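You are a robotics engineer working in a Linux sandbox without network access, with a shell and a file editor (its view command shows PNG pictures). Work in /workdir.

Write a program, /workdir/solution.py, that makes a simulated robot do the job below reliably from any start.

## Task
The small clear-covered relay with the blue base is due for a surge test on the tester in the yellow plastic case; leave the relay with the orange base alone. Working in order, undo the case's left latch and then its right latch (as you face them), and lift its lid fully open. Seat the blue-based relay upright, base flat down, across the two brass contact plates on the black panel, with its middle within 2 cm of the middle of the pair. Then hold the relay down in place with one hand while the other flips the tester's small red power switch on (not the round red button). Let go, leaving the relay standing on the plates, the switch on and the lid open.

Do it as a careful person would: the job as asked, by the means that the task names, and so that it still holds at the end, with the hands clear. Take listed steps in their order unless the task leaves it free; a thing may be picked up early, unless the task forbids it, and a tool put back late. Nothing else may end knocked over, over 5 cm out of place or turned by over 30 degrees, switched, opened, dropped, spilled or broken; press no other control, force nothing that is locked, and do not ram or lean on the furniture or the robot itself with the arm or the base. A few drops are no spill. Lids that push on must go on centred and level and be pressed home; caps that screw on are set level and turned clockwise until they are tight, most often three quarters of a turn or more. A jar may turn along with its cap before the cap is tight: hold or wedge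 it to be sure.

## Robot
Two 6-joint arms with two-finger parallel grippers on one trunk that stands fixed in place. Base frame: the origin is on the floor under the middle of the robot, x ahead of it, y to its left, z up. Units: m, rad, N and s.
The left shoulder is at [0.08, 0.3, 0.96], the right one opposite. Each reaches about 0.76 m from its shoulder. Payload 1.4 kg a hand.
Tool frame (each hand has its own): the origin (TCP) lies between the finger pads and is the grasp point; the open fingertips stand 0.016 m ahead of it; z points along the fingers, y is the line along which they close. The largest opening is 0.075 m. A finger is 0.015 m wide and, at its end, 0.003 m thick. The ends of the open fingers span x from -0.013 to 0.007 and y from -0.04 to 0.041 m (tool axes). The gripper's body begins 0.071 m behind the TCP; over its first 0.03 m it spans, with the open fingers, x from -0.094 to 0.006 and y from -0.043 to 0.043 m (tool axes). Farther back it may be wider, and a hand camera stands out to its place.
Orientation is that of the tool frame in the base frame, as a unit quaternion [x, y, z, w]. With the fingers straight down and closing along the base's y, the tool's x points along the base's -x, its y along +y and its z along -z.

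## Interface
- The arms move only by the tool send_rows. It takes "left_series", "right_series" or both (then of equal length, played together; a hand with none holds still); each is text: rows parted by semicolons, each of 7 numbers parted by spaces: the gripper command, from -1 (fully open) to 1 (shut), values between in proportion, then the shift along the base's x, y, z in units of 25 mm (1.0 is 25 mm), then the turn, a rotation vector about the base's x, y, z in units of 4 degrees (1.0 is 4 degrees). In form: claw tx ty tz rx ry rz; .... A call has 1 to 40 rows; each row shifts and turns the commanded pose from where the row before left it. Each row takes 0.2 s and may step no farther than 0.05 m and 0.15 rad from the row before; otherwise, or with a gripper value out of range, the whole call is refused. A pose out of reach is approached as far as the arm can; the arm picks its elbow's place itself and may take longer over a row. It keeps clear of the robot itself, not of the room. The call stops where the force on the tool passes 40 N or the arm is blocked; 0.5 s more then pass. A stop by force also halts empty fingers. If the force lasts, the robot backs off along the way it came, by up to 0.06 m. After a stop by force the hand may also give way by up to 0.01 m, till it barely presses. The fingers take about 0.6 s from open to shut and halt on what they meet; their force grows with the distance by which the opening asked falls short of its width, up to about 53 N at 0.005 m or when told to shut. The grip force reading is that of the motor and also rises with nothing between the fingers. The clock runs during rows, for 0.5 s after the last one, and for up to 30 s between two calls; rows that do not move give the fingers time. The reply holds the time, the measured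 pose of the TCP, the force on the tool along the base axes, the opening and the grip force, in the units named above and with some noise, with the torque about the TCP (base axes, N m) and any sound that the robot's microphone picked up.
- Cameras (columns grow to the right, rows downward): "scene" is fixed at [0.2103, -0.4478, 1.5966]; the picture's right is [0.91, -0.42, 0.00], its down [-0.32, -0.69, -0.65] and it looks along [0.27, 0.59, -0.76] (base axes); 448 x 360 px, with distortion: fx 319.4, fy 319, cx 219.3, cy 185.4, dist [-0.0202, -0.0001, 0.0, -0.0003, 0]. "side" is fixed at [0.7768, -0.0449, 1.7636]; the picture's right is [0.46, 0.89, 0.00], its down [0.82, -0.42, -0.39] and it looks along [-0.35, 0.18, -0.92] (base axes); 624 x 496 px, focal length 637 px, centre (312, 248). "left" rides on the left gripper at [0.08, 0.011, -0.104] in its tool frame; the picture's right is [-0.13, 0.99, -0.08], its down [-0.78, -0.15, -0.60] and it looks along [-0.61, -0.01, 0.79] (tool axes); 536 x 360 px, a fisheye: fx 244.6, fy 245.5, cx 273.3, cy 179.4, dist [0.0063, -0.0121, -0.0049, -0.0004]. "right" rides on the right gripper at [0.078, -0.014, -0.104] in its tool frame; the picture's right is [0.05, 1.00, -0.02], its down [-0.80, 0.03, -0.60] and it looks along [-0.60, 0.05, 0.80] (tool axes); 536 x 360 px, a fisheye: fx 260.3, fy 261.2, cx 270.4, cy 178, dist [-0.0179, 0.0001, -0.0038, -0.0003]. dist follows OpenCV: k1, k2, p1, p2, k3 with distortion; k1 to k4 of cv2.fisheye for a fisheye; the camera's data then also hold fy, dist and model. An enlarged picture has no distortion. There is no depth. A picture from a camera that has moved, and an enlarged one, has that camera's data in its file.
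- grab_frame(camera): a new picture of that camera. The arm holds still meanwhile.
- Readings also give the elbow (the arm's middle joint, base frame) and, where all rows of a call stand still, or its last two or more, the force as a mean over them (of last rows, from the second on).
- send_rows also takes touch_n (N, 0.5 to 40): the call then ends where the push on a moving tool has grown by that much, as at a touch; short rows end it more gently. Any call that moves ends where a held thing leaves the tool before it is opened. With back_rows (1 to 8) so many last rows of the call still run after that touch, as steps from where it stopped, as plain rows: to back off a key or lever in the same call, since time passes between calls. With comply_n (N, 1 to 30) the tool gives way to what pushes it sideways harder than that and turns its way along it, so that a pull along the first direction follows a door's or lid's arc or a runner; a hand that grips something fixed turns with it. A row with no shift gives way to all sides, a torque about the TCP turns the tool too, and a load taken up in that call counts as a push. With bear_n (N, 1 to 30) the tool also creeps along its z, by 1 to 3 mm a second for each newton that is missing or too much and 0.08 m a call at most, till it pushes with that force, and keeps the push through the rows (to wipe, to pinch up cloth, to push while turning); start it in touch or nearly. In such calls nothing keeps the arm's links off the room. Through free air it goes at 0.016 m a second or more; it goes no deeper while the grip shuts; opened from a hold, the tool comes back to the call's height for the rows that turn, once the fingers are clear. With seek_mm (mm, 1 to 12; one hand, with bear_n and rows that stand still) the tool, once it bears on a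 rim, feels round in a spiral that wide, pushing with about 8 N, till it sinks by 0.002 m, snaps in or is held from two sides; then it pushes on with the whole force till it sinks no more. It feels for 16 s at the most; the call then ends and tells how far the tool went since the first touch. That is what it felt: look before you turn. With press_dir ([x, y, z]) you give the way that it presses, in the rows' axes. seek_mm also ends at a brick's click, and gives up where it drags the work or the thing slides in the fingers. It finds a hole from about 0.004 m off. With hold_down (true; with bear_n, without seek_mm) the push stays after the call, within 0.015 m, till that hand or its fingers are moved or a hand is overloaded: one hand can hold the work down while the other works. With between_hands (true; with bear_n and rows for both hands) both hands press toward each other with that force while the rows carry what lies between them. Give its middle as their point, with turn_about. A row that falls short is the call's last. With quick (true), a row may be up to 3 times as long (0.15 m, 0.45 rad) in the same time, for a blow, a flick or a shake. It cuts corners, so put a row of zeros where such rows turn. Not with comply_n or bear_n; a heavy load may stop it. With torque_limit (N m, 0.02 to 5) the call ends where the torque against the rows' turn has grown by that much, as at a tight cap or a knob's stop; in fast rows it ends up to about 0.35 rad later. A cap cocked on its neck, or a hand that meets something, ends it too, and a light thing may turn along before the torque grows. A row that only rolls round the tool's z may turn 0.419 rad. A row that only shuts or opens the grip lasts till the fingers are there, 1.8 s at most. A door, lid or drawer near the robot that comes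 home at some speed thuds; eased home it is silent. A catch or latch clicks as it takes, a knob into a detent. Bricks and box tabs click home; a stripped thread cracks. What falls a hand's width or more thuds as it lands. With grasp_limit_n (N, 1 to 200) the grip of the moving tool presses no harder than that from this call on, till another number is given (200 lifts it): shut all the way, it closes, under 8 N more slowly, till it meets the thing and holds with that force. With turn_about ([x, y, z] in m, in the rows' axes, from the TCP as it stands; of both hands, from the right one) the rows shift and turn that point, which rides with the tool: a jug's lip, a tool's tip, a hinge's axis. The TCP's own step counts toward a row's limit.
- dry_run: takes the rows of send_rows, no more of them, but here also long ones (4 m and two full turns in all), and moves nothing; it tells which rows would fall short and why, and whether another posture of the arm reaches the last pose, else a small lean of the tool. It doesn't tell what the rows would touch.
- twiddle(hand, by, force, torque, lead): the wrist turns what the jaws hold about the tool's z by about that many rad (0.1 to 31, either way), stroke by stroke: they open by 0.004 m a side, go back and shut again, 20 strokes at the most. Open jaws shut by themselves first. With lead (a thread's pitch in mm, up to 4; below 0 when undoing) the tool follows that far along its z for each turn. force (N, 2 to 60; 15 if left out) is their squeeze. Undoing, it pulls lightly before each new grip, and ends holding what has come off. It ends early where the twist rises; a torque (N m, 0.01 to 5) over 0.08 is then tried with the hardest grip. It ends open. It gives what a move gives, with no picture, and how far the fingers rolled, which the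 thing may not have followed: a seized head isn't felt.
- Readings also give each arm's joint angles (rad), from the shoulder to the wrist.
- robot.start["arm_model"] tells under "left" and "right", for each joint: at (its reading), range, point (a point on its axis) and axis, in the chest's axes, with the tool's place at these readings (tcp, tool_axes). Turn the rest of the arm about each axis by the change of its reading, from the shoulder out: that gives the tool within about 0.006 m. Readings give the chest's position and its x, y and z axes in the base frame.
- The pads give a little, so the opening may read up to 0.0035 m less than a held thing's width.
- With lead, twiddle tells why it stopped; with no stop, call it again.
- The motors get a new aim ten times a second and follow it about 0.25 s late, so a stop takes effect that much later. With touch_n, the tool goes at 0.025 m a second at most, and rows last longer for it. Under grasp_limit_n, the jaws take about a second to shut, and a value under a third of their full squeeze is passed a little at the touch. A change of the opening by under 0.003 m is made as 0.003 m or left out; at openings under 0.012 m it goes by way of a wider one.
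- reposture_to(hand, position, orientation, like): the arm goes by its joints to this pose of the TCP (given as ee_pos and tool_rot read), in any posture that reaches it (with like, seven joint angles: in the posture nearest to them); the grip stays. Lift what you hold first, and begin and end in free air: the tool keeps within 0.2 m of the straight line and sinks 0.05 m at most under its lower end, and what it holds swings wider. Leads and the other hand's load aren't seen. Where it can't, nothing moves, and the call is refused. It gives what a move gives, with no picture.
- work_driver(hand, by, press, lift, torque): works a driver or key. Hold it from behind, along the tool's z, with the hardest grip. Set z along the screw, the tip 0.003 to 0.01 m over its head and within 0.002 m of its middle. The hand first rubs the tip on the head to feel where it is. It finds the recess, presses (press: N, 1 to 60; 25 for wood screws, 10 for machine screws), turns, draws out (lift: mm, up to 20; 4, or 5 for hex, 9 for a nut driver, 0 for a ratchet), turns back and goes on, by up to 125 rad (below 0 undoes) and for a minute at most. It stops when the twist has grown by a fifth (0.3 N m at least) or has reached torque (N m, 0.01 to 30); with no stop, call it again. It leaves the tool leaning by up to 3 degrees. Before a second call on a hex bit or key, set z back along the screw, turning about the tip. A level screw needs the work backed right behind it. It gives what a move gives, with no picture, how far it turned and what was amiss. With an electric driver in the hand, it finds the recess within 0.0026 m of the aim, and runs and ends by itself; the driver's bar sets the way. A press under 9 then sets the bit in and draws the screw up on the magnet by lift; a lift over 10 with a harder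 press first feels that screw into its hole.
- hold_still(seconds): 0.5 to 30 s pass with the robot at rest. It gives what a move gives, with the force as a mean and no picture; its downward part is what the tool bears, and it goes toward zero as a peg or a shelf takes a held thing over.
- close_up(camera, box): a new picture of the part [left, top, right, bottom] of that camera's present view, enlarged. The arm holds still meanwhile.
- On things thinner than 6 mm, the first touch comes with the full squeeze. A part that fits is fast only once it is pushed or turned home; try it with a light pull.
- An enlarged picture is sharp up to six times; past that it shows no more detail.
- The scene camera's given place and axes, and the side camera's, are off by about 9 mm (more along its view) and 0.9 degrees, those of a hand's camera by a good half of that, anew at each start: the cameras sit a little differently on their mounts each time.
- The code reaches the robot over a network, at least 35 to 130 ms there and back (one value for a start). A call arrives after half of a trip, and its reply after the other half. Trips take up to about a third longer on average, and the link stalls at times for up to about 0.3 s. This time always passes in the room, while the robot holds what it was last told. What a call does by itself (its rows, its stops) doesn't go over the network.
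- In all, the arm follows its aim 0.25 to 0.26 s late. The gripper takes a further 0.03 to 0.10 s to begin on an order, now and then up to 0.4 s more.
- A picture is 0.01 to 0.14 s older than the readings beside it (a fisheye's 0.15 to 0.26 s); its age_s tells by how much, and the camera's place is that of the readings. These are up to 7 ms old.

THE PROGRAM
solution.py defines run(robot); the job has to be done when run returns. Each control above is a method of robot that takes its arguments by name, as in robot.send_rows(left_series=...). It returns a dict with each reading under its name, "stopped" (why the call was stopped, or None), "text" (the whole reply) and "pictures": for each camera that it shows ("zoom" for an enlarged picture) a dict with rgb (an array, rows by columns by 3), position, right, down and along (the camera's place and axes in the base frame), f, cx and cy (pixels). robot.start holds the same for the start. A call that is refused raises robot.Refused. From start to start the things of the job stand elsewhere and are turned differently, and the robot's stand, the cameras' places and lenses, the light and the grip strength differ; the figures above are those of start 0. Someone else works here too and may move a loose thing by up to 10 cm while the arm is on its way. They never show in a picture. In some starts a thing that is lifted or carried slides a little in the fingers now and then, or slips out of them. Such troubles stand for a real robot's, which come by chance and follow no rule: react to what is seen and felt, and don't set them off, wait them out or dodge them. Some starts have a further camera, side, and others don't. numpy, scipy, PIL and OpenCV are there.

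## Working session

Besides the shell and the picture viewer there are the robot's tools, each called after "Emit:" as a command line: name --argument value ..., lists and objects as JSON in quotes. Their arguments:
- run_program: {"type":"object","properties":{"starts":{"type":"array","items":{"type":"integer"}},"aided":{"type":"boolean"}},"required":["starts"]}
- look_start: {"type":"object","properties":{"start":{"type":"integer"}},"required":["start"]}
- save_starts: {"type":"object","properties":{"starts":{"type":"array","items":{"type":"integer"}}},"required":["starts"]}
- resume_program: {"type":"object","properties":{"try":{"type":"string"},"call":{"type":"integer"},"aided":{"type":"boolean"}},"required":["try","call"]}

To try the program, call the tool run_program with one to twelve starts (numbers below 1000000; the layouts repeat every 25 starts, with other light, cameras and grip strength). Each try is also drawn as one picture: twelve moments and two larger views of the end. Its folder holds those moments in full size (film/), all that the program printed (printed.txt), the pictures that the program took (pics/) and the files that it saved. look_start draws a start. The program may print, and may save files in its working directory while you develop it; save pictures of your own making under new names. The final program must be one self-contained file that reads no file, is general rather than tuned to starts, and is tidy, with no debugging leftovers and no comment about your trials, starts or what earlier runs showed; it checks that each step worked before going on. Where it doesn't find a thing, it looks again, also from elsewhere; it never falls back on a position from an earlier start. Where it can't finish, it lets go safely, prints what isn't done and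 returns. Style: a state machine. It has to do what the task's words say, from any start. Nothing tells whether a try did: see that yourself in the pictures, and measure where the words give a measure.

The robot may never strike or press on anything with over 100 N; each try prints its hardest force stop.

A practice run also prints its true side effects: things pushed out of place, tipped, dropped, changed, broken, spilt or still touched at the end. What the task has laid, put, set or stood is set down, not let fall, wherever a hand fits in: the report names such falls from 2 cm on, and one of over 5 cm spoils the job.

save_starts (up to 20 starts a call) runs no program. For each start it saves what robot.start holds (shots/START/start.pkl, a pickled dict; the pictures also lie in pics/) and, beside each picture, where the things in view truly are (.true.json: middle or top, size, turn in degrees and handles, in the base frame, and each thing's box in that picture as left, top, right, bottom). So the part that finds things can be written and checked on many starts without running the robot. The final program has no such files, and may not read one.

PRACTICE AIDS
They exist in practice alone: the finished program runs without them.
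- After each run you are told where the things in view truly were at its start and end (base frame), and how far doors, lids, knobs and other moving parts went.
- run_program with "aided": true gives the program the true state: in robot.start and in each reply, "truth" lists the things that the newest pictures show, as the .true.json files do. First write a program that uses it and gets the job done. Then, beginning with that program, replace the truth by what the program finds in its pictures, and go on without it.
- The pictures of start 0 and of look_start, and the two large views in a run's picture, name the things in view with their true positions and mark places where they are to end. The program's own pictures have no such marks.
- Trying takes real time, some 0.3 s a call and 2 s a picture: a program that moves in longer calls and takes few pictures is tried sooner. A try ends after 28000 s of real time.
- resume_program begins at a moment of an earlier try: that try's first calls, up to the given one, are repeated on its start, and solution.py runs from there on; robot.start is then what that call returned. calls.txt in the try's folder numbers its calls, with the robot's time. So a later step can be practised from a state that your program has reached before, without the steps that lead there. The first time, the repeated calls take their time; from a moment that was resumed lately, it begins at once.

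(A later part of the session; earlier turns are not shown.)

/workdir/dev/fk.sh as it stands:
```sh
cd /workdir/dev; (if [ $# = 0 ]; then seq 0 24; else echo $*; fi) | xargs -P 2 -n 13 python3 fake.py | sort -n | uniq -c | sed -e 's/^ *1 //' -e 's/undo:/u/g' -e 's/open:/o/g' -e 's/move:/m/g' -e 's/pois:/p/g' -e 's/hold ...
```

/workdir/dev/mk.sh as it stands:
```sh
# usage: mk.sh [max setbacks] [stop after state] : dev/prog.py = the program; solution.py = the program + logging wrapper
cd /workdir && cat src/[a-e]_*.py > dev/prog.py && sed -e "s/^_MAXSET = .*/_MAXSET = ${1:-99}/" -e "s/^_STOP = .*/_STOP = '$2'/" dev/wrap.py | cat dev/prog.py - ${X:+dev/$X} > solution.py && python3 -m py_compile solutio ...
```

```bash
cd /workdir/src && cat a_geometry.py c_motion.py
```

```text
"""Open the yellow tester, seat the blue-based relay on its plates, hold it down and switch the tester on.

The file has four parts: geometry, sight (models fitted to pictures), motion (the arms) and the job's state machine.
The tester's frame has its origin on the table under its middle, x to the right as one faces the latches, y to the
back and z up. A relay's frame has its origin in its middle and z from its base to its top. Units: m, rad and N.
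"""
import collections
import copy
import enum
import itertools

import cv2
import numpy as np
from numpy.lib.stride_tricks import sliding_window_view
from scipy.sparse.csgraph import dijkstra
from scipy.spatial.transform import Rotation

# ---------------------------------------------------------------------------------------------------- geometry

MM = 0.001
DEG = np.pi / 180
X, Y, Z = np.eye(3)
norm = np.linalg.norm


def mm(*values):
    return np.array(values, float) * MM


def unit(v):
    return v / np.maximum(norm(v, axis=-1, keepdims=True), 1e-12)


def turn(axis, angle=1.0):
    """The rotation matrix about an axis, or one for each of many angles."""
    return Rotation.from_rotvec(np.multiply.outer(angle, axis)).as_matrix()


def rotation_vector(R):
    return Rotation.from_matrix(R).as_rotvec()


def bearing(v):
    return np.arctan2(v[1], v[0])


class Pose:
    """A frame with origin p and axes R. Called with its own points, it gives them in the outer frame."""

    def __init__(self, p=(0, 0, 0), R=np.eye(3)):
        self.p, self.R = np.array(p, float), np.array(R, float)

    def __call__(self, points):
        return points @ self.R.T + self.p

    def __matmul__(self, inner):
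        return Pose(self(inner.p), self.R @ inner.R)

    def local(self, points):
        return (points - self.p) @ self.R

    def inverse(self):
        return Pose(-self.p @ self.R, self.R.T)

    def shifted(self, by):
        return Pose(self.p + by, self.R)

    def levelled(self):
        return Pose(self.p, turn(Z, bearing(self.R[:, 0])))


def swing(pivot, R):
    """The motion that turns things by R about a pivot."""
    return Pose(pivot - R @ pivot, R)


def block(low, high, radius=0.0):
    """The corner points of a box with rounded edges; the arguments are in mm."""
    low, high = np.minimum(low, high) + radius, np.maximum(low, high) - radius
    octant = unit(np.array([d for d in itertools.product((0, 0.5, 1), repeat=3) if max(d) == 1]))
    corners = [np.where(np.array(signs) > 0, high, low) + radius * octant * signs
               for signs in itertools.product((-1, 1), repeat=3)]
    return np.unique(np.vstack(corners), axis=0) * MM


# The build of the tester, in its own frame.
HINGE = mm(0, 113, 100)
LID_OPEN = 105 * DEG
LATCH_X = {"left": -99, "right": 99}
HASP_PIVOT = mm(0, -122.6, 68)
RIB_X = (-132, -66, 66, 132)
HANDLE = mm(0, -146.5, 61.5)
HANDLE_KNOTS = [block((x - 8, y - 8, 53.5), (x + 8, y + 8, 69.5), 8)
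                for x, y in ((-50, -105), (-50, -139.5), (-43, -146.5), (43, -146.5), (50, -139.5), (50, -105))]
BODY = ([np.vstack([block((-150.5, -111, 0), (150.5, 111, 90), 15), block((-150.5, -111, 90), (150.5, 111, 99), 3)]),
         block((-154.7, -111, 93), (154.7, 111, 99), 2)]
        + [np.vstack(pair) for pair in zip(HANDLE_KNOTS, HANDLE_KNOTS[1:])]
        + [block((x - 3, -120, 11.5), (x + 3, -105, 97.5), 2) for x in RIB_X]
        + [block((x - 9, -124.5, 60), (x + 9, -105, 92), 2) for x in LATCH_X.values()])
LID = ([np.vstack([block((-150.5, -111, 104), (150.5, 110, 144), 10), block((-150, -111, 101), (150, 109, 107), 3)]),
        block((-154.7, -111, 101), (154.7, 109, 107), 2)]
       + [block((x - 3, -117, 103), (x + 3, 110, 146.8), 3) for x in RIB_X]
       + [block((x - 7, -127, 105), (x + 7, -105, 115)) for x in LATCH_X.values()])
SEAM = block((-154.8, -111, 97), (154.8, 110, 103))
WELL = [block((-132.3, -92.5, 82), (132.3, 92.5, 82)), block((-143, -105, 99), (143, 105, 99))]
PANEL_HEIGHT = 0.082
PLATES = mm(75, 0, 84)
PLATE_PAIR = PLATES + block((-42.4, -37.8, -2), (42.4, 37.8, 0))
DISPLAY = block((-111, 27, 84), (-9, 55, 84))
FIRE_BUTTON = np.vstack([mm(-40, -45, z) + turn(Z, np.arange(16) * np.pi / 8) @ mm(9.2, 0, 0) for z in (83.5, 90.5)])
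SWITCH_PIVOT = mm(-100, -35, 84)
SWITCH_THROW = 18 * DEG
LEVER = block((-7.2, -2.5, 0), (7.2, 2.5, 23.3), 2)

RELAY_HALF = mm(18, 18, 29)
RELAY_BASE = block((-18, -18, -26.5), (18, 18, -17), 1)
RELAY_SIDES = [block((17, -18, -26.5), (18, 18, -17.3)) @ R.T for R in turn(Z, np.arange(4) * np.pi / 2)]
RELAY_COVER = block((-17.5, -17.5, -18), (17.5, 17.5, 29), 2)


def lid_swing(angle):
    return swing(HINGE, turn(X, -angle))


def on_hasp(name, angle, radius):
    """The point so far out along a latch's hasp when that has swung open by an angle."""
    return HASP_PIVOT + LATCH_X[name] * MM * X + turn(X, angle) @ Z * radius


def lever(on):
    return Pose(SWITCH_PIVOT, turn(X, -SWITCH_THROW if on else SWITCH_THROW))(LEVER)


def fingers(gap):
    """The ends of the two fingers, then their roots, in the tool frame."""
    sections = [[(x, y, z) for x in edges for y in (0.1, thickness)]
                for z, edges, thickness in ((16, (5.4, -5), 1.8), (-12, (9, -25), 6.6), (-71, (9, -94), 30))]
    halves = [np.array(a + b) * MM + gap / 2 * Y for a, b in zip(sections, sections[1:])]
    return [half * [1, side, 1] for half in halves for side in (1, -1)]


# ------------------------------------------------------------------------------------------------------ motion

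JOINT_LOW = np.array([-2.58, -1.536, 0.24, -1.536, -1.536, -2.059])
JOINT_HIGH = np.array([2.58, 2.059, 3.054, 1.536, 1.536, 2.059])
STIFFNESS = np.array([80, 80, 80, 10, 10, 10.0])
SHOULDER_OUT, UPPER_ARM, FOREARM, FOREARM_BEND, WRIST_LINK = 0.02, 0.264, 0.25224, 0.24017, 0.074
WRIST_TO_TCP = mm(44, 0, 166.3)
TIP = mm(0, 0, 16)
FULL_OPENING = 0.075

# Spheres (x, y, z, radius in mm, tool frame) that wrap one finger, whose pad is at y = 0, and the rest of the hand.
FINGER_SPHERES = np.array([(3, 2, 14, 2), (-3, 2, 14, 2), (3, 3, 2, 3), (-13, 3, 2, 3), (3, 4, -10, 4),
                           (-23, 4, -10, 4), (-10, 4, -10, 4), (0, 7, -25, 7), (-17, 7, -25, 7), (-35, 7, -26, 7),
                           (-3, 10, -45, 11), (-28, 10, -45, 11), (-54, 10, -45, 11), (-82, 10, -60, 11)]) * MM
HAND_SPHERES = np.array([(x, y, -84, 18) for x in (-10, -44, -78) for y in (-30, 0, 30)]
                        + [(-44, 0, -115, 36), (-44, 0, -165, 42), (40, 0, -125, 15), (5, 0, -135, 15)]) * MM
CAMERA_RADIUS = 0.021


class Setback(Exception):
    """A step could not be done, or did not have its effect."""


def tool_axes(heading, tilt, roll=0.0):
    """The tool's axes when its fingers lean by tilt from straight down toward a heading; takes arrays too."""
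    return turn(Z, heading) @ turn(Y, np.pi - np.asarray(tilt)) @ turn(Z, roll)


def grid(*ranges):
    """Every combination of some lists of angles in degrees, as one flat array in radians for each list."""
    return [values.ravel() * DEG for values in np.meshgrid(*ranges)]


class Box:
    """An obstacle: a box with corners given in mm in the frame of a pose."""

    def __init__(self, pose, low, high):
        self.pose, self.half = pose @ Pose((mm(*low) + mm(*high)) / 2), (mm(*high) - mm(*low)) / 2

    def distance(self, points):
        beyond = abs(self.pose.local(points)) - self.half
        return norm(np.maximum(beyond, 0), axis=-1) + np.minimum(beyond.max(-1), 0)


class Hollow:
    """An obstacle: one box with another cut out of it."""

    def __init__(self, solid, hole):
        self.solid, self.hole = solid, hole

    def distance(self, points):
        return np.maximum(self.solid.distance(points), -self.hole.distance(points))


class Balls:
    """An obstacle made of spheres."""

    def __init__(self, centres, radii):
        self.centres, self.radii = centres, radii

    def distance(self, points):
        squares = (points ** 2).sum(-1)[..., None] - 2 * points @ self.centres.T + (self.centres ** 2).sum(-1)
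        return (np.sqrt(np.maximum(squares, 0)) - self.radii).min(-1)


class Rig:
    """The link to the robot: it keeps the newest readings and the sounds heard."""

    def __init__(self, robot):
        self.robot, self.readings, self.sounds = robot, dict(robot.start), []

    def call(self, control, **arguments):
        try:
            reply = getattr(self.robot, control)(**arguments)
        except self.robot.Refused as refusal:
            raise Setback(f"{control} was refused: {refusal}") from None
        self.readings.update(reply)
        if reply.get("heard"):
            self.sounds.append(str(reply["heard"]))
        return reply

    def clicked(self):
        return "click" in " ".join(self.sounds)


class Camera:
    """One of the robot's cameras. Its views get the pose that it is believed to have."""

    def __init__(self, rig, name):
        self.rig, self.name, self.whole = rig, name, View(rig.robot.start["pictures"][name])

    def view(self, point=None, radius=None):
        """A new view; with a point and a radius, an enlarged one of that ball if it is in sight."""
        picture = None
        if point is not None:
            half = self.whole.f * np.arctan(radius / norm(point - self.whole.pose.p))
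            low, high = np.clip(self.whole.project(point) + [[-half], [half]], 0, self.whole.size).astype(int)
            if (high - low).min() > max(half / 2, 12):
                reply = self.rig.call("close_up", camera=self.name, box=low.tolist() + high.tolist())
                picture = reply["pictures"]["zoom"]
        view = View(picture or self.rig.call("grab_frame", camera=self.name)["pictures"][self.name])
        view.pose = self.whole.pose
        return view


class Arm:
    """One arm. Its methods take and give true poses: the readings, corrected by what the hand's camera last saw."""

    def __init__(self, rig, side):
        self.rig, self.side = rig, side
        self.foot = np.add(rig.readings["chest position"], [*rig.readings["arm_model"][side]["point"][0][:2], 0])
        self.offset, self.skew = np.zeros(3), np.eye(3)
        self.aim = self.reading()
        self.opening = min(self.gap(), FULL_OPENING)
        self.camera = Camera(rig, side)
        self.mount = self.aim.inverse() @ self.camera.whole.pose
        self.load = np.zeros((0, 4))
        self.random = np.random.default_rng(0)

    def reading(self):
        readings = self.rig.readings
        return Pose(readings[self.side + "_ee_pos"], Rotation.from_quat(readings[self.side + "_tool_rot"]).as_matrix())

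    def corrected(self, pose):
        return Pose(pose.p + self.offset, pose.R @ self.skew)

    def pose(self):
        return self.corrected(self.reading())

    def gap(self):
        return self.rig.readings[self.side + "_opening"]

    def distance(self, point):
        return norm((point - self.foot)[:2])

    def joints(self, p, R):
        """The joint angles for a tool pose, or for many. Beyond the arm's reach the elbow comes out of its range."""
        R = R @ self.skew.T
        wrist = p - self.offset - R @ WRIST_TO_TCP - self.foot
        yaw = np.arctan2(wrist[..., 1], wrist[..., 0])
        M = turn(Z, -yaw) @ R
        pitch = np.arctan2(M[..., 0, 2], M[..., 2, 2]) % (2 * np.pi)
        out = np.hypot(wrist[..., 0], wrist[..., 1]) - SHOULDER_OUT - WRIST_LINK * np.sin(pitch)
        up = wrist[..., 2] - WRIST_LINK * np.cos(pitch)
        cosine = (out ** 2 + up ** 2 - UPPER_ARM ** 2 - FOREARM ** 2) / (2 * UPPER_ARM * FOREARM)
        bend = np.arccos(np.clip(cosine, -1, 1))
        lift = np.arctan2(out, up) - np.arctan2(FOREARM * np.sin(bend), UPPER_ARM + FOREARM * np.cos(bend))
        elbow = bend + FOREARM_BEND - np.maximum(cosine - 1, 0)
        return np.stack([yaw, lift, elbow, pitch - lift - elbow, -np.arcsin(np.clip(M[..., 1, 2], -1, 1)),
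                         np.arctan2(M[..., 1, 0], M[..., 1, 1])], -1)

    def links(self, q):
        """For joint angles: the TCP, the tool's axes, and the places of shoulder, elbow and wrist."""
        plane = turn(Z, q[..., 0])
        pitches = np.cumsum(q[..., 1:4], -1) - [0, FOREARM_BEND, 0]
        places = [self.foot + self.offset + SHOULDER_OUT * plane[..., 0]]
        for i, length in enumerate((UPPER_ARM, FOREARM, WRIST_LINK)):
            pitch = pitches[..., i, None]
            places.append(places[-1] + length * (np.sin(pitch) * plane[..., 0] + np.cos(pitch) * Z))
        R = plane @ turn(Y, pitches[..., 2]) @ turn(X, q[..., 4]) @ turn(Z, q[..., 5])
        return places[-1] + R @ WRIST_TO_TCP, R @ self.skew, places[:3]

    def posture(self, pose=None):
        pose = pose or self.pose()
        return self.joints(pose.p, pose.R)

    def spheres(self, q, opening):
        """The centres and radii of spheres that wrap the fingers (first), the hand, its load and the arm."""
        finger = FINGER_SPHERES + [0, opening / 2, 0, 0]
        hand = np.vstack([finger, finger * [1, -1, 1, 1], HAND_SPHERES, [*self.mount.p, CAMERA_RADIUS], self.load])
        p, R, (shoulder, elbow, wrist) = self.links(q)
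        arm = [elbow + share * (wrist - elbow) for share in (0, 0.25, 0.5, 0.75, 1)] + [(shoulder + 2 * elbow) / 3]
        centres = np.concatenate([p[..., None, :] + hand[:, :3] @ np.swapaxes(R, -1, -2), np.stack(arm, -2)], -2)
        return centres, np.r_[hand[:, 3], [0.045] * len(arm)]

    def clearance(self, q, obstacles, opening, touched=()):
        """The arm's distance from each obstacle and, leaving out the fingers, from each thing they may touch."""
        centres, radii = self.spheres(q, opening)
        skip = 2 * len(FINGER_SPHERES)
        gaps = [(thing.distance(centres) - radii).min(-1) for thing in obstacles]
        gaps += [(thing.distance(centres[..., skip:, :]) - radii[skip:]).min(-1) for thing in touched]
        return np.stack(gaps, -1)

    def parts(self):
        """The fingers, the hand's body, the forearm and the upper arm, as convex parts that can hide things."""
        pose, (_, _, (shoulder, elbow, wrist)) = self.pose(), self.links(self.posture())
        hand = fingers(self.gap()) + [block((-94, -48, -101), (9, 48, -71)), block((-84, -38, -210), (-4, 38, -101))]
        knob = block((-40, -40, -40), (40, 40, 40))
        return [pose(part) for part in hand] + [np.vstack([knob + elbow, knob + end]) for end in (wrist, shoulder)]

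    def view(self, point=None, radius=None):
        self.camera.whole.pose = self.pose() @ self.mount
        return self.camera.view(point, radius)

    def correct(self, motion):
        """Take note that the hand is really where that motion would put it."""
        pose, reading = motion @ self.pose(), self.reading()
        self.offset, self.skew = pose.p - reading.p, reading.R.T @ pose.R

    def forget_correction(self):
        self.offset, self.skew = np.zeros(3), np.eye(3)

    def send(self, poses, rest=0, **options):
        """Command one row for each pose, and some more that stand still."""
        claw = np.clip(1 - 2 * self.opening / FULL_OPENING, -1, 1)
        aims = [Pose(pose.p - self.offset, pose.R @ self.skew.T) for pose in poses]
        aims += [aims[-1] if aims else self.aim] * rest
        for first in range(0, len(aims), 40):
            batch = aims[first:first + 40]
            rows = [np.r_[claw, (b.p - a.p) / 0.025, rotation_vector(b.R @ a.R.T) / (4 * DEG)]
                    for a, b in zip([self.aim] + batch, batch)]
            series = ";".join(" ".join(f"{value:.5f}" for value in row) for row in rows)
            reply = self.rig.call("send_rows", **{self.side + "_series": series}, **options)
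            stopped = reply["stopped"] or next((reply[key] for key in reply if "out of reach" in key), None)
            self.aim = self.reading() if stopped else batch[-1]
            if stopped:
                raise Setback(f"the {self.side} arm was stopped: {stopped}")

    def line(self, *goals, step=0.012, **options):
        """Move the commanded pose straight from goal to goal, at most a step in each row."""
        poses = []
        for a, b in zip((self.corrected(self.aim),) + goals, goals):
            spin = rotation_vector(b.R @ a.R.T)
            count = int(max(norm(b.p - a.p) / step, norm(spin) / min(6 * step, 0.13))) + 1
            poses += [Pose(a.p + (b.p - a.p) * k / count, turn(spin, k / count) @ a.R) for k in range(1, count + 1)]
        self.send(poses, **options)

    def grip(self, opening, **options):
        self.opening = opening
        self.send([], rest=3, **options)

    def settle(self, goal, tolerance=0.002, tries=5):
        """In free air, lead the soft joints on till the tool has really got to a goal close by."""
        for _ in range(tries):
            now, aim = self.pose(), self.corrected(self.aim)
            if norm(goal.p - now.p) < tolerance:
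                break
            if norm(goal.p - aim.p) > 0.04:
                raise Setback(f"something holds the {self.side} hand back")
            self.line(Pose(aim.p + 0.8 * (goal.p - now.p), turn(rotation_vector(goal.R @ now.R.T), 0.5) @ aim.R))

    def nudge(self, by, **options):
        self.line(self.corrected(self.aim).shifted(by), **options)

    def reach(self, goal, **options):
        """Go straight to a goal through free air."""
        self.line(goal)
        self.settle(goal, **options)

    def feel(self, goal, direction, doubt):
        """Creep along a direction, keeping to the line through a goal. True if something near the goal stops it."""
        trail = []
        for _ in range(30):
            miss = goal.p - self.pose().p
            trail.append(miss @ direction)
            if trail[-1] < -doubt:
                return False
            steps = 2 if trail[-1] < 0.004 else 3
            if len(trail) > steps + 1 and np.ptp(trail[-1 - steps:]) < (0.0012 * steps if trail[-1] < doubt else MM):
                return trail[-1] < doubt
            aside = miss - trail[-1] * direction
            self.nudge(direction * np.clip((trail[-1] - 0.004) / 2, 0.003, 0.012) + 0.5 * aside * (norm(aside) > MM))
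        return False

    def leaning(self, pose, force):
        """The pose to command so that the springy joints push with a force while the tool stays at a pose."""
        q = self.posture(pose)
        levers = (self.links(q + 1e-5 * np.eye(6))[0] - self.links(q)[0]) / 1e-5
        return Pose(*self.links(q + levers @ force / STIFFNESS)[:2])

    def relax(self):
        """Stop pushing: command the pose that the tool is at."""
        self.line(self.pose())

    def route(self, goal, obstacles, opening, room):
        """Postures that lead to a goal with that much room to spare, found on a small random map; else None."""
        ends = np.clip([self.posture(), self.posture(goal)], JOINT_LOW, JOINT_HIGH)
        end_room = self.clearance(ends, obstacles, opening) - 0.003
        metric = np.array([0.6, 0.6, 0.4, 0.25, 0.2, 0.1])

        def free(q):
            away = norm((q[:, None] - ends) * metric, axis=-1)[..., None]
            return (self.clearance(q, obstacles, opening) > np.minimum((end_room + 4 * room * away).min(1), room)).all(1)

        random = self.random
        p, R, _ = self.links(ends[0] + random.uniform(-0.3, 1.3, (300, 1)).clip(0, 1) * (ends[1] - ends[0]))
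        wide = random.uniform(0.1, 1, (300, 1))
        via = self.joints(p + wide * (random.normal(0, 0.08, (300, 3)) + 0.2 * Z + 0.2 * (self.foot - p)), R)
        via = np.clip(via + wide * random.normal(0, 0.1, via.shape), JOINT_LOW + 0.1, JOINT_HIGH - 0.1)
        nodes = np.vstack([ends, via[free(via)][:70]])
        lengths = norm((nodes[:, None] - nodes) * metric, axis=-1)
        costs, cleared = lengths + 0.03, set()
        while True:
            total, parent = dijkstra(costs, indices=1, return_predecessors=True)
            if np.isinf(total[0]):
                return None
            chain = [0]
            while chain[-1] != 1:
                chain.append(parent[chain[-1]])
            legs = {(a, b): np.linspace(nodes[a], nodes[b], int(lengths[a, b] / 0.012) + 2)[1:]
                    for a, b in zip(chain, chain[1:])}
            for (a, b), leg in legs.items():
                if (a, b) in cleared or free(leg).all():
                    cleared.add((a, b))
                else:
                    costs[a, b] = costs[b, a] = np.inf
            if cleared.issuperset(legs):
                return np.vstack(list(legs.values()))

    def travel(self, goal, obstacles, opening=None, speed=1.0):
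        """Go to a goal round the obstacles, easing off at both ends."""
        opening = self.opening if opening is None else opening
        for room in (0.03, 0.02, 0.01):
            way = self.route(goal, obstacles, max(opening, self.gap()), room)
            if way is not None:
                break
        else:
            raise Setback(f"the {self.side} arm has no free way")
        way = np.vstack([self.posture(), way])
        p, R, _ = self.links(way)
        spins = norm(rotation_vector(R[1:] @ np.swapaxes(R[:-1], 1, 2)), axis=1)
        rows = np.r_[0, np.maximum(norm(np.diff(p, axis=0), axis=1) / 0.04, spins / 0.12).cumsum()] / speed
        paces = np.arange(int(rows[-1]) + 3)
        paces = np.minimum(np.minimum(paces, paces[::-1]) + 1, 3).cumsum()
        q = np.column_stack([np.interp(paces / paces[-1] * rows[-1], rows, column) for column in way.T])
        self.opening = opening
        self.line(*(Pose(*pose) for pose in zip(*self.links(q)[:2])), step=0.048)
```

```bash
cd /workdir/dev && sh mk.sh 8 && time OMP_NUM_THREADS=1 timeout 550 sh fk.sh | cut -c1-200
```

```text
0 uL-10/25 uR0/40 oL0/60(e0.87) [0 -50] sL0/40 mR-0/50 mR-30/50 mL-30/50 mL-40/50 pL0/50 hR13/65 [0 50] sL0/40 3s 117
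1 uR0/25 uR0/40 oL-15/60 [0 -70] sR0/40 mR20/50 mR-17/50 pL-5/50 hR3/55 [0 70] sR0/40 3s 109
2 uR0/30 uR0/40 oL-5/60 [-10 -70] sR0/40 mR27/50 mR-8/50 pL0/50 hR8/55 [10 70] sR0/40 3s 109
3 uR0/25 uR0/25 oR0/55 mR-260/40 mR-10/40 [-20 -110] sR0/30 pL-20/50 hR6/20 [20 110] sR0/30 2s 113
4 uR0/25 uR0/25 oR0/55 mR-76/45 mR-8/45 [-40 -80] sR0/35 pL-20/50 hR9/20 [40 80] sR0/35 2s 111
5 uL-10/25 uR0/40(e0.98) oL0/60(e0.97) [-20 -60] sR0/40 mR-23/55 mR-1/55(e0.67) pL0/50 hR-0/60(e0.93) [19 57] sR0/40 3s 107
6 uL-10/25 uL-20/40(e0.93) oL0/60 mL-53/45 mL-94/45 [-60 -190] sL0/40 pR-25/50 hL-87/25 [60 190] sL0/25 2s 121
7 uR0/25 uR0/25 oR0/55 mR-33/40 mR23/40 [-50 -120] sR0/25 pL-20/50 hR5/20 [50 120] sR0/25 3s 115
8 uR0/45 uR0/30 oL0/60 mL-35/50 mL-65/50(e0.99) pL0/50 hR-4/60 2s 85
9 uR0/25 uR0/25 oL-15/60 mR-18/50 mR-7/50(e0.95) pL0/50 hR7/55 3s 85
10 uR0/25 mR9/35 mR-100/35 uR0/30 oL-10/60 [-20 -40] sR0/40 mR-10/50 mR-10/50(e1.00) pL0/50 hR3/55 [18 36] sR0/40 4s 115
11 uR0/25 uR0/25 oR0/55 mR-9/35 mR10/35 [-40 -80] sR0/25 pL-25/50 hR-6/20 [40 80] sR-10/25 2s 111
12 uR0/35 uR0/40 oL0/60 mL-47/50 mL-63/50(e0.92) pL0/50 hR-1/65(e0.76) 2s 85
13 uR0/30 uR0/30 oL-10/60 [0 -50] sR0/40 mR-26/50 mR-7/50 pL0/50 hR-5/50 [0 50] sR0/40 3s 107
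14 uR0/25 uR0/25 oR0/55 mR-81/50 mR-2/50 [-30 -90] sR0/40 pL-10/50 hR17/20 [30 90] sR0/40 2s 111
15 uL-20/25 uR0/25 oL0/60(e0.94) mR-242/50 mR11/50(e0.99) pL0/50 hR15/50 3s 85
16 uL-10/25 uR0/25 oL0/60(e0.95) [10 -30] sR0/40 mR-18/50 mR15/50 pL0/50 hR10/55 [-10  30] sR0/40 3s 105
17 uR0/25 uR0/25 [0 -30] sR0/40 oR0/55 mR-20/45 mR-17/45 pL-15/45 hR-8/45 [0 30] sR0/40 3s 105
18 uR-0/40 uR-0/40(e0.77) oL-10/60 [-50 -70] sR-0/40 mR53/55 mR-7/55(e0.95) pL0/50 hR4/60 [50 70] sR-0/40 3s 111
19 uR0/45(e0.94) uR0/45 oL-5/60(e0.93) [-30 -80] sR0/40 mL-113/50 mL-50/50 pL0/50 hR-0/60 [28 75] sR0/40 3s 109
20 uR0/25 uR0/25 oR0/55 mR85/30 mR21/30 [-20 -80] sR0/25 pL-20/50 hR4/25 [19 78] sR0/25 2s 109
21 uR0/25 uR0/25 oR0/55 mR-65/40 mR-53/40 [-70 -150] sR-5/25 pL-25/50 hR-7/20 [68 145] sR-10/25 2s 117
22 uL-10/25 uR0/25 oL0/60 mL-30/45 mL-51/45 pL0/50 hR10/55 3s 85
23 uR0/35 uR0/45 oL0/60 mL-121/50 mL-66/50(e0.97) pL0/50 hR7/75(e0.47) 3s 85
24 uR0/45 uR0/30(e0.90) oL0/60 [-10 -30] sR0/25 mL-33/50 mL-65/50 pL0/50 hR5/60 [10 30] sR0/40 3s 105
real	0m34.691s
user	1m4.640s
sys	0m1.084s
```

Emit:
run_program --starts '[171,182,153,154,156,161,170,159]' --aided true

```text
start 171: the program ran to its end; ended at 385 s after 184 calls; force stops 0; side effects: none; picture: runs/036_start171/film.png
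truly, at the start (base frame, m): surge counter tester left latch middle [0.462, -0.365, 0.854], turned to 0.0 degrees (shut 0.0, open 168.0); surge counter tester right latch middle [0.403, -0.554, 0.854], turned to 0.0 degrees (shut 0.0, open 168.0); surge counter tester lid middle [0.55, -0.496, 0.88], turned to -0.0 degrees (shut 0.0, open 105.0); 24 volt relay middle [0.306, -0.549, 0.777], turned 8.0 degrees; 110 volt relay middle [0.282, -0.61, 0.777], turned 175.0 degrees; deep black case left latch middle [0.179, -0.742, 0.969], turned to 0.0 degrees (shut 0.0, open 168.0); flat black case right latch middle [0.671, 0.261, 0.872], turned to 0.0 degrees (shut 0.0, open 168.0); deep black case left handle middle [0.373, -0.72, 0.852], turned to -0.0 degrees (shut 0.0, open 90.0); flat black case handle middle [0.717, 0.44, 0.789], turned to -0.0 degrees (shut 0.0, open 90.0); surge counter tester middle [0.529, -0.49, 0.798], turned -107.0 degrees; deep black case middle [0.287, -0.945, 0.855], turned -111.0 degrees; deep black case lid middle [0.287, -0.945, 1.016], turned to -0.0 degrees (shut 0.0, open 100.0)
truly, at the end (base frame, m): surge counter tester left latch middle [0.462, -0.369, 0.778], turned to 168.0 degrees (shut 0.0, open 168.0); surge counter tester right latch middle [0.39, -0.553, 0.778], turned to 168.0 degrees (shut 0.0, open 168.0); surge counter tester lid middle [0.707, -0.57, 0.949], turned to 105.0 degrees (shut 0.0, open 105.0); 24 volt relay middle [0.53, -0.574, 0.861], turned 70.0 degrees; counter tester contact pad top [0.519, -0.577, 0.832], turned -111.0 degrees; surge counter tester power switch middle [0.553, -0.403, 0.843], turned to 18.0 degrees (shut -18.0, open 18.0); surge counter tester fire button middle [0.519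, -0.454, 0.835], slid to -0.0 (shut 0.0, open 0.004); 110 volt relay middle [0.282, -0.61, 0.777], turned 175.0 degrees; deep black case left latch middle [0.179, -0.742, 0.969], turned to 0.0 degrees (shut 0.0, open 168.0); surge counter tester middle [0.526, -0.499, 0.798], turned -111.0 degrees; deep black case left handle middle [0.373, -0.72, 0.852], turned to -0.0 degrees (shut 0.0, open 90.0)
truly, parts that move: surge counter tester left latch turns from 0 (shut) to 168 (open) degrees: 0 at the start, 0 to 168 on the way, 168 at the end; surge counter tester right latch turns from 0 (shut) to 168 (open) degrees: 0 at the start, 0 to 168 on the way, 168 at the end; surge counter tester lid turns from 0 (shut) to 105 (open) degrees: -0 at the start, -0 to 105 on the way, 105 at the end; deep black case left latch turns from 0 (shut) to 168 (open) degrees: 0 at the start, 0 to 0 on the way, 0 at the end; flat black case right latch turns from 0 (shut) to 168 (open) degrees: 0 at the start, 0 to 0 on the way, 0 at the end; deep black case left handle turns from 0 (shut) to 90 (open) degrees: -0 at the start, -0 to -0 on the way, -0 at the end; flat black case handle turns from 0 (shut) to 90 (open) degrees: -0 at the start, -0 to -0 on the way, -0 at the end; deep black case lid turns from 0 (shut) to 100 (open) degrees: -0 at the start, -0 to -0 on the way, -0 at the end
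calls 185 cpu 93

start 182: the program ran to its end; ended at 354 s after 169 calls; force stops 0; side effects: none; picture: runs/036_start182/film.png
truly, at the start (base frame, m): surge counter tester left latch middle [0.504, -0.315, 0.863], turned to 0.0 degrees (shut 0.0, open 168.0); surge counter tester right latch middle [0.429, -0.498, 0.863], turned to 0.0 degrees (shut 0.0, open 168.0); surge counter tester lid middle [0.58, -0.453, 0.888], turned to -0.0 degrees (shut 0.0, open 105.0); 24 volt relay middle [0.299, -0.57, 0.785], turned -56.0 degrees; 110 volt relay middle [0.345, -0.628, 0.785], turned -176.0 degrees; deep black case left latch middle [0.263, -0.774, 0.978], turned to 0.0 degrees (shut 0.0, open 168.0); flat black case right latch middle [0.643, 0.424, 0.881], turned to 0.0 degrees (shut 0.0, open 168.0); deep black case left handle middle [0.451, -0.723, 0.861], turned to -0.0 degrees (shut 0.0, open 90.0); flat black case handle middle [0.662, 0.608, 0.797], turned to -0.0 degrees (shut 0.0, open 90.0); surge counter tester middle [0.56, -0.445, 0.806], turned -113.0 degrees
truly, at the end (base frame, m): surge counter tester left latch middle [0.494, -0.308, 0.787], turned to 168.0 degrees (shut 0.0, open 168.0); surge counter tester right latch middle [0.424, -0.493, 0.787], turned to 168.0 degrees (shut 0.0, open 168.0); surge counter tester lid middle [0.741, -0.508, 0.958], turned to 105.0 degrees (shut 0.0, open 105.0); 24 volt relay middle [0.556, -0.511, 0.869], turned -38.0 degrees; counter tester contact pad top [0.553, -0.516, 0.84], turned -111.0 degrees; surge counter tester power switch middle [0.586, -0.342, 0.852], turned to 18.0 degrees (shut -18.0, open 18.0); surge counter tester fire button middle [0.551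, -0.393, 0.844], slid to -0.0 (shut 0.0, open 0.004); surge counter tester middle [0.559, -0.438, 0.806], turned -111.0 degrees; 110 volt relay middle [0.345, -0.628, 0.785], turned -176.0 degrees; deep black case left latch middle [0.263, -0.774, 0.978], turned to 0.0 degrees (shut 0.0, open 168.0); deep black case left handle middle [0.451, -0.723, 0.861], turned to -0.0 degrees (shut 0.0, open 90.0)
truly, parts that move: surge counter tester left latch turns from 0 (shut) to 168 (open) degrees: 0 at the start, 0 to 168 on the way, 168 at the end; surge counter tester right latch turns from 0 (shut) to 168 (open) degrees: 0 at the start, 0 to 168 on the way, 168 at the end; surge counter tester lid turns from 0 (shut) to 105 (open) degrees: -0 at the start, -0 to 105 on the way, 105 at the end; deep black case left latch turns from 0 (shut) to 168 (open) degrees: 0 at the start, 0 to 0 on the way, 0 at the end; flat black case right latch turns from 0 (shut) to 168 (open) degrees: 0 at the start, 0 to 0 on the way, 0 at the end; deep black case left handle turns from 0 (shut) to 90 (open) degrees: -0 at the start, -0 to -0 on the way, -0 at the end; flat black case handle turns from 0 (shut) to 90 (open) degrees: -0 at the start, -0 to -0 on the way, -0 at the end; deep black case lid turns from 0 (shut) to 100 (open) degrees: -0 at the start, -0 to -0 on the way, -0 at the end
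calls 170 cpu 97

start 153: the program ran to its end; ended at 375 s after 199 calls; force stops 0; side effects: none; picture: runs/036_start153/film.png
truly, at the start (base frame, m): surge counter tester left latch middle [0.541, -0.26, 0.863], turned to 0.0 degrees (shut 0.0, open 168.0); surge counter tester right latch middle [0.473, -0.446, 0.863], turned to 0.0 degrees (shut 0.0, open 168.0); surge counter tester lid middle [0.623, -0.395, 0.889], turned to -0.0 degrees (shut 0.0, open 105.0); 24 volt relay middle [0.38, -0.335, 0.786], turned -100.0 degrees; surge counter tester middle [0.602, -0.388, 0.807], turned -110.0 degrees; flat black case right latch middle [0.658, 0.348, 0.881], turned to 0.0 degrees (shut 0.0, open 168.0); 110 volt relay middle [0.369, -0.552, 0.786], turned 180.0 degrees; deep black case left handle middle [0.469, -0.654, 0.861], turned to -0.0 degrees (shut 0.0, open 90.0); flat black case handle middle [0.689, 0.53, 0.798], turned to -0.0 degrees (shut 0.0, open 90.0); deep black case left latch middle [0.277, -0.693, 0.978], turned to 0.0 degrees (shut 0.0, open 168.0)
truly, at the end (base frame, m): surge counter tester left latch middle [0.539, -0.254, 0.788], turned to 168.0 degrees (shut 0.0, open 168.0); surge counter tester right latch middle [0.461, -0.436, 0.788], turned to 168.0 degrees (shut 0.0, open 168.0); surge counter tester lid middle [0.777, -0.464, 0.959], turned to 105.0 degrees (shut 0.0, open 105.0); 24 volt relay middle [0.592, -0.468, 0.87], turned 178.0 degrees; counter tester contact pad top [0.588, -0.465, 0.841], turned -113.0 degrees; surge counter tester power switch middle [0.629, -0.292, 0.853], turned to 18.0 degrees (shut -18.0, open 18.0); surge counter tester fire button middle [0.592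, -0.341, 0.845], slid to -0.0 (shut 0.0, open 0.004); 110 volt relay middle [0.369, -0.552, 0.786], turned 180.0 degrees; deep black case left latch middle [0.277, -0.693, 0.978], turned to 0.0 degrees (shut 0.0, open 168.0); flat black case right latch middle [0.658, 0.348, 0.881], turned to 0.0 degrees (shut 0.0, open 168.0); surge counter tester middle [0.598, -0.387, 0.807], turned -113.0 degrees; deep black case left handle middle [0.469, -0.654, 0.861], turned to -0.0 degrees (shut 0.0, open 90.0)
truly, parts that move: surge counter tester left latch turns from 0 (shut) to 168 (open) degrees: 0 at the start, 0 to 168 on the way, 168 at the end; surge counter tester right latch turns from 0 (shut) to 168 (open) degrees: 0 at the start, 0 to 168 on the way, 168 at the end; surge counter tester lid turns from 0 (shut) to 105 (open) degrees: -0 at the start, -0 to 105 on the way, 105 at the end; flat black case right latch turns from 0 (shut) to 168 (open) degrees: 0 at the start, 0 to 0 on the way, 0 at the end; deep black case left handle turns from 0 (shut) to 90 (open) degrees: -0 at the start, -0 to -0 on the way, -0 at the end; flat black case handle turns from 0 (shut) to 90 (open) degrees: -0 at the start, -0 to -0 on the way, -0 at the end; deep black case left latch turns from 0 (shut) to 168 (open) degrees: 0 at the start, 0 to 0 on the way, 0 at the end; deep black case lid turns from 0 (shut) to 100 (open) degrees: -0 at the start, -0 to -0 on the way, -0 at the end
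calls 200 cpu 92

start 154: the program ran to its end; ended at 341 s after 169 calls; force stops 0; side effects: none; picture: runs/036_start154/film.png
truly, at the start (base frame, m): surge counter tester left latch middle [0.512, -0.263, 0.863], turned to 0.0 degrees (shut 0.0, open 168.0); surge counter tester right latch middle [0.438, -0.447, 0.863], turned to 0.0 degrees (shut 0.0, open 168.0); surge counter tester lid middle [0.589, -0.401, 0.889], turned to -0.0 degrees (shut 0.0, open 105.0); 24 volt relay middle [0.229, -0.399, 0.786], turned 172.0 degrees; flat black case right latch middle [0.595, 0.336, 0.881], turned to 0.0 degrees (shut 0.0, open 168.0); surge counter tester middle [0.569, -0.393, 0.807], turned -112.0 degrees; 110 volt relay middle [0.323, -0.566, 0.786], turned -180.0 degrees; flat black case handle middle [0.625, 0.518, 0.798], turned to -0.0 degrees (shut 0.0, open 90.0); deep black case left handle middle [0.424, -0.668, 0.861], turned to -0.0 degrees (shut 0.0, open 90.0); flat black case lid middle [0.799, 0.491, 0.914], turned to -0.0 degrees (shut 0.0, open 100.0); deep black case left latch middle [0.233, -0.707, 0.978], turned to 0.0 degrees (shut 0.0, open 168.0)
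truly, at the end (base frame, m): surge counter tester left latch middle [0.506, -0.259, 0.787], turned to 168.0 degrees (shut 0.0, open 168.0); surge counter tester right latch middle [0.43, -0.441, 0.787], turned to 168.0 degrees (shut 0.0, open 168.0); surge counter tester lid middle [0.747, -0.466, 0.958], turned to 105.0 degrees (shut 0.0, open 105.0); 24 volt relay middle [0.57, -0.469, 0.87], turned -149.0 degrees; counter tester contact pad top [0.558, -0.469, 0.841], turned -113.0 degrees; surge counter tester power switch middle [0.597, -0.295, 0.852], turned to 18.0 degrees (shut -18.0, open 18.0); surge counter tester fire button middle [0.561, -0.345, 0.844], slid to -0.0 (shut 0.0, open 0.004); 110 volt relay middle [0.323, -0.566, 0.786], turned -180.0 degrees; deep black case left latch middle [0.233, -0.707, 0.978], turned to 0.0 degrees (shut 0.0, open 168.0); flat black case right latch middle [0.595, 0.336, 0.881], turned to 0.0 degrees (shut 0.0, open 168.0); surge counter tester middle [0.567, -0.391, 0.807], turned -113.0 degrees; deep black case left handle middle [0.424, -0.668, 0.861], turned to -0.0 degrees (shut 0.0, open 90.0)
truly, parts that move: surge counter tester left latch turns from 0 (shut) to 168 (open) degrees: 0 at the start, 0 to 168 on the way, 168 at the end; surge counter tester right latch turns from 0 (shut) to 168 (open) degrees: 0 at the start, 0 to 168 on the way, 168 at the end; surge counter tester lid turns from 0 (shut) to 105 (open) degrees: -0 at the start, -0 to 105 on the way, 105 at the end; flat black case right latch turns from 0 (shut) to 168 (open) degrees: 0 at the start, 0 to 0 on the way, 0 at the end; flat black case handle turns from 0 (shut) to 90 (open) degrees: -0 at the start, -0 to -0 on the way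, -0 at the end; deep black case left handle turns from 0 (shut) to 90 (open) degrees: -0 at the start, -0 to -0 on the way, -0 at the end; flat black case lid turns from 0 (shut) to 100 (open) degrees: -0 at the start, -0 to -0 on the way, -0 at the end; deep black case left latch turns from 0 (shut) to 168 (open) degrees: 0 at the start, 0 to 0 on the way, 0 at the end
The lid's swing ended early: the right arm was stopped: stopped in row 13 (right hand): the held thing left the tool; the commanded pose is now the measured one.
calls 170 cpu 91

start 156: the program ran to its end; ended at 398 s after 193 calls; force stops 0; side effects: none; picture: runs/036_start156/film.png
truly, at the start (base frame, m): surge counter tester left latch middle [0.343, 0.481, 0.864], turned to 0.0 degrees (shut 0.0, open 168.0); surge counter tester right latch middle [0.541, 0.495, 0.864], turned to 0.0 degrees (shut 0.0, open 168.0); surge counter tester lid middle [0.434, 0.611, 0.89], turned to -0.0 degrees (shut 0.0, open 105.0); 24 volt relay middle [0.498, 0.283, 0.787], turned 41.0 degrees; surge counter tester middle [0.435, 0.589, 0.808], turned 4.0 degrees
truly, at the end (base frame, m): surge counter tester left latch middle [0.345, 0.472, 0.79], turned to 159.9 degrees (shut 0.0, open 168.0); surge counter tester right latch middle [0.543, 0.469, 0.788], turned to 168.0 degrees (shut 0.0, open 168.0); surge counter tester lid middle [0.456, 0.774, 0.96], turned to 105.0 degrees (shut 0.0, open 105.0); 24 volt relay middle [0.522, 0.6, 0.871], turned -4.0 degrees; counter tester contact pad top [0.524, 0.599, 0.842], turned -2.0 degrees; surge counter tester power switch middle [0.348, 0.574, 0.853], turned to 18.0 degrees (shut -18.0, open 18.0); surge counter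 tester fire button middle [0.407, 0.558, 0.845], slid to -0.0 (shut 0.0, open 0.004); surge counter tester middle [0.448, 0.58, 0.808], turned -2.0 degrees
truly, parts that move: surge counter tester left latch turns from 0 (shut) to 168 (open) degrees: 0 at the start, 0 to 168 on the way, 159.9 at the end; surge counter tester right latch turns from 0 (shut) to 168 (open) degrees: 0 at the start, 0 to 168 on the way, 168 at the end; surge counter tester lid turns from 0 (shut) to 105 (open) degrees: -0 at the start, -0 to 105 on the way, 105 at the end; deep black case left handle turns from 0 (shut) to 90 (open) degrees: -0 at the start, -0 to -0 on the way, -0 at the end; deep black case left latch turns from 0 (shut) to 168 (open) degrees: 0 at the start, 0 to 0 on the way, 0 at the end; deep black case lid turns from 0 (shut) to 100 (open) degrees: -0 at the start, -0 to -0 on the way, -0 at the end; surge counter tester power switch turns from -18 (shut) to 18 (open) degrees: -18 at the start, -18 to 18 on the way, 18 at the end; surge counter tester fire button slides from 0 (shut) to 4 (open) mm: -0 at the start, -0 to -0 on the way, -0 at the end
The lid's swing ended early: the left arm was stopped: stopped in row 15 (left hand): the held thing left the tool; the commanded pose is now the measured one.
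Setback in putting the tester back in its place: the right arm has no free way.
calls 194 cpu 101

start 161: the program ran to its end; ended at 388 s after 198 calls; force stops 1, the hardest at 40 N; side effects: none; picture: runs/036_start161/film.png
truly, at the start (base frame, m): surge counter tester left latch middle [0.462, -0.277, 0.865], turned to 0.0 degrees (shut 0.0, open 168.0); surge counter tester right latch middle [0.428, -0.473, 0.865], turned to 0.0 degrees (shut 0.0, open 168.0); surge counter tester lid middle [0.567, -0.396, 0.891], turned to -0.0 degrees (shut 0.0, open 105.0); 24 volt relay middle [0.328, -0.508, 0.788], turned -19.0 degrees; 110 volt relay middle [0.328, -0.596, 0.788], turned -174.0 degrees; flat black case right latch middle [0.587, 0.417, 0.883], turned to 0.0 degrees (shut 0.0, open 168.0); deep black case left latch middle [0.253, -0.745, 0.98], turned to 0.0 degrees (shut 0.0, open 168.0); deep black case left handle middle [0.439, -0.686, 0.863], turned to -0.0 degrees (shut 0.0, open 90.0); flat black case handle middle [0.598, 0.601, 0.8], turned to -0.0 degrees (shut 0.0, open 90.0); surge counter tester middle [0.545, -0.392, 0.809], turned -100.0 degrees
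truly, at the end (base frame, m): surge counter tester left latch middle [0.456, -0.273, 0.79], turned to 168.0 degrees (shut 0.0, open 168.0); surge counter tester right latch middle [0.419, -0.467, 0.79], turned to 168.0 degrees (shut 0.0, open 168.0); surge counter tester lid middle [0.734, -0.426, 0.961], turned to 105.0 degrees (shut 0.0, open 105.0); 24 volt relay middle [0.556, -0.463, 0.872], turned 12.0 degrees; counter tester contact pad top [0.55, -0.468, 0.843], turned -101.0 degrees; surge counter tester power switch middle [0.552, -0.29, 0.855], turned to 18.0 degrees (shut -18.0, open 18.0); surge counter tester fire button middle [0.527, -0.346, 0.847], slid to -0.0 (shut 0.0, open 0.004); surge counter tester middle [0.543, -0.39, 0.809], turned -101.0 degrees; 110 volt relay middle [0.328, -0.596, 0.788], turned -174.0 degrees; deep black case left latch middle [0.253, -0.745, 0.98], turned to 0.0 degrees (shut 0.0, open 168.0); deep black case left handle middle [0.439, -0.686, 0.863], turned to -0.0 degrees (shut 0.0, open 90.0); flat black case right latch middle [0.587, 0.417, 0.883], turned to 0.0 degrees (shut 0.0, open 168.0)
truly, parts that move: surge counter tester left latch turns from 0 (shut) to 168 (open) degrees: 0 at the start, 0 to 168 on the way, 168 at the end; surge counter tester right latch turns from 0 (shut) to 168 (open) degrees: 0 at the start, 0 to 168 on the way, 168 at the end; surge counter tester lid turns from 0 (shut) to 105 (open) degrees: -0 at the start, -0 to 105 on the way, 105 at the end; flat black case right latch turns from 0 (shut) to 168 (open) degrees: 0 at the start, 0 to 0 on the way, 0 at the end; deep black case left latch turns from 0 (shut) to 168 (open) degrees: 0 at the start, 0 to 0 on the way, 0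 at the end; deep black case left handle turns from 0 (shut) to 90 (open) degrees: -0 at the start, -0 to -0 on the way, -0 at the end; flat black case handle turns from 0 (shut) to 90 (open) degrees: -0 at the start, -0 to -0 on the way, -0 at the end; surge counter tester power switch turns from -18 (shut) to 18 (open) degrees: -18 at the start, -18 to 18 on the way, 18 at the end
Setback in undoing the left latch: the right arm was stopped: stopped in row 1 (right hand): the force on the tool passed its limit at 40 N (the readings are from after the stop); the commanded pose is now the measured one.
Setback in seating the relay on the plates: the relay has moved.
calls 199 cpu 101

start 170: the program ran to its end; ended at 518 s after 211 calls; force stops 0; side effects: none; picture: runs/036_start170/film.png
truly, at the start (base frame, m): surge counter tester left latch middle [0.488, -0.265, 0.856], turned to 0.0 degrees (shut 0.0, open 168.0); surge counter tester right latch middle [0.417, -0.45, 0.856], turned to 0.0 degrees (shut 0.0, open 168.0); surge counter tester lid middle [0.567, -0.402, 0.882], turned to -0.0 degrees (shut 0.0, open 105.0); 24 volt relay middle [0.286, -0.376, 0.779], turned 64.0 degrees; flat black case right latch middle [0.585, 0.379, 0.874], turned to 0.0 degrees (shut 0.0, open 168.0); surge counter tester middle [0.547, -0.394, 0.8], turned -111.0 degrees; 110 volt relay middle [0.3, -0.583, 0.779], turned -175.0 degrees; flat black case handle middle [0.6, 0.563, 0.791], turned to -0.0 degrees (shut 0.0, open 90.0); deep black case left handle middle [0.409, -0.676, 0.854], turned to -0.0 degrees (shut 0.0, open 90.0)
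truly, at the end (base frame, m): surge counter tester left latch middle [0.481, -0.259, 0.78], turned to 168.0 degrees (shut 0.0, open 168.0); surge counter tester right latch middle [0.406, -0.443, 0.78], turned to 168.0 degrees (shut 0.0, open 168.0); surge counter tester lid middle [0.722, -0.465, 0.952], turned to 105.0 degrees (shut 0.0, open 105.0); 24 volt relay middle [0.543, -0.468, 0.863], turned 71.0 degrees; counter tester contact pad top [0.534, -0.469, 0.834], turned -112.0 degrees; surge counter tester power switch middle [0.571, -0.295, 0.845], turned to 18.0 degrees (shut -18.0, open 18.0); surge counter tester fire button middle [0.536, -0.345, 0.837], slid to -0.0 (shut 0.0, open 0.004); 110 volt relay middle [0.3, -0.583, 0.779], turned -175.0 degrees; surge counter tester middle [0.542, -0.391, 0.8], turned -112.0 degrees; deep black case left latch middle [0.221, -0.731, 0.971], turned to 0.0 degrees (shut 0.0, open 168.0); deep black case left handle middle [0.409, -0.676, 0.854], turned to -0.0 degrees (shut 0.0, open 90.0); flat black case right latch middle [0.585, 0.379, 0.874], turned to 0.0 degrees (shut 0.0, open 168.0)
truly, parts that move: surge counter tester left latch turns from 0 (shut) to 168 (open) degrees: 0 at the start, 0 to 168 on the way, 168 at the end; surge counter tester right latch turns from 0 (shut) to 168 (open) degrees: 0 at the start, 0 to 168 on the way, 168 at the end; surge counter tester lid turns from 0 (shut) to 105 (open) degrees: -0 at the start, -0 to 105 on the way, 105 at the end; flat black case right latch turns from 0 (shut) to 168 (open) degrees: 0 at the start, 0 to 0 on the way, 0 at the end; flat black case handle turns from 0 (shut) to 90 (open) degrees: -0 at the start, -0 to -0 on the way, -0 at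 the end; deep black case left handle turns from 0 (shut) to 90 (open) degrees: -0 at the start, -0 to -0 on the way, -0 at the end; deep black case left latch turns from 0 (shut) to 168 (open) degrees: 0 at the start, 0 to 0 on the way, 0 at the end; surge counter tester power switch turns from -18 (shut) to 18 (open) degrees: -18 at the start, -18 to 18 on the way, 18 at the end
Setback in seating the relay on the plates: the right arm was stopped: stopped in row 6 (right hand): the held thing left the tool; the commanded pose is now the measured one.
calls 212 cpu 216

start 159: the program ran to its end; ended at 389 s after 190 calls; force stops 0; side effects: none; picture: runs/036_start159/film.png
truly, at the start (base frame, m): surge counter tester left latch middle [0.446, 0.019, 0.858], turned to 0.0 degrees (shut 0.0, open 168.0); surge counter tester right latch middle [0.564, -0.14, 0.858], turned to 0.0 degrees (shut 0.0, open 168.0); surge counter tester lid middle [0.603, 0.013, 0.884], turned to -0.0 degrees (shut 0.0, open 105.0); 24 volt relay middle [0.441, -0.143, 0.781], turned -71.0 degrees; 110 volt relay middle [0.504, -0.248, 0.781], turned -139.0 degrees; deep black case left latch middle [0.527, -0.413, 0.973], turned to 0.0 degrees (shut 0.0, open 168.0); deep black case left handle middle [0.647, -0.259, 0.856], turned to -0.0 degrees (shut 0.0, open 90.0); surge counter tester middle [0.586, 0.0, 0.802], turned -53.0 degrees
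truly, at the end (base frame, m): surge counter tester left latch middle [0.437, 0.014, 0.782], turned to 168.0 degrees (shut 0.0, open 168.0); surge counter tester right latch middle [0.554, -0.145, 0.782], turned to 168.0 degrees (shut 0.0, open 168.0); surge counter tester lid middle [0.738, 0.113, 0.954], turned to 105.0 degrees (shut 0.0, open 105.0); 24 volt relay middle [0.649, -0.047, 0.865], turned -71.0 degrees; counter tester contact pad top [0.643, -0.05, 0.836], turned -54.0 degrees; surge counter tester power switch middle [0.515, 0.073, 0.847], turned to 18.0 degrees (shut -18.0, open 18.0); deep black case left latch middle [0.527, -0.413, 0.973], turned to 0.0 degrees (shut 0.0, open 168.0); 110 volt relay middle [0.504, -0.248, 0.781], turned -139.0 degrees; surge counter tester fire button middle [0.539, 0.016, 0.839], slid to -0.0 (shut 0.0, open 0.004); deep black case left handle middle [0.647, -0.259, 0.856], turned to -0.0 degrees (shut 0.0, open 90.0)
truly, parts that move: surge counter tester left latch turns from 0 (shut) to 168 (open) degrees: 0 at the start, 0 to 168 on the way, 168 at the end; surge counter tester right latch turns from 0 (shut) to 168 (open) degrees: 0 at the start, 0 to 168 on the way, 168 at the end; surge counter tester lid turns from 0 (shut) to 105 (open) degrees: -0 at the start, -0 to 105 on the way, 105 at the end; deep black case left latch turns from 0 (shut) to 168 (open) degrees: 0 at the start, 0 to 0 on the way, 0 at the end; deep black case left handle turns from 0 (shut) to 90 (open) degrees: -0 at the start, -0 to -0 on the way, -0 at the end; deep black case lid turns from 0 (shut) to 100 (open) degrees: -0 at the start, -0 to -0 on the way, -0 at the end; surge counter tester power switch turns from -18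 (shut) to 18 (open) degrees: -18 at the start, -18 to 18 on the way, 18 at the end; surge counter tester fire button slides from 0 (shut) to 4 (open) mm: -0 at the start, -0 to -0 on the way, -0 at the end
calls 191 cpu 114
```

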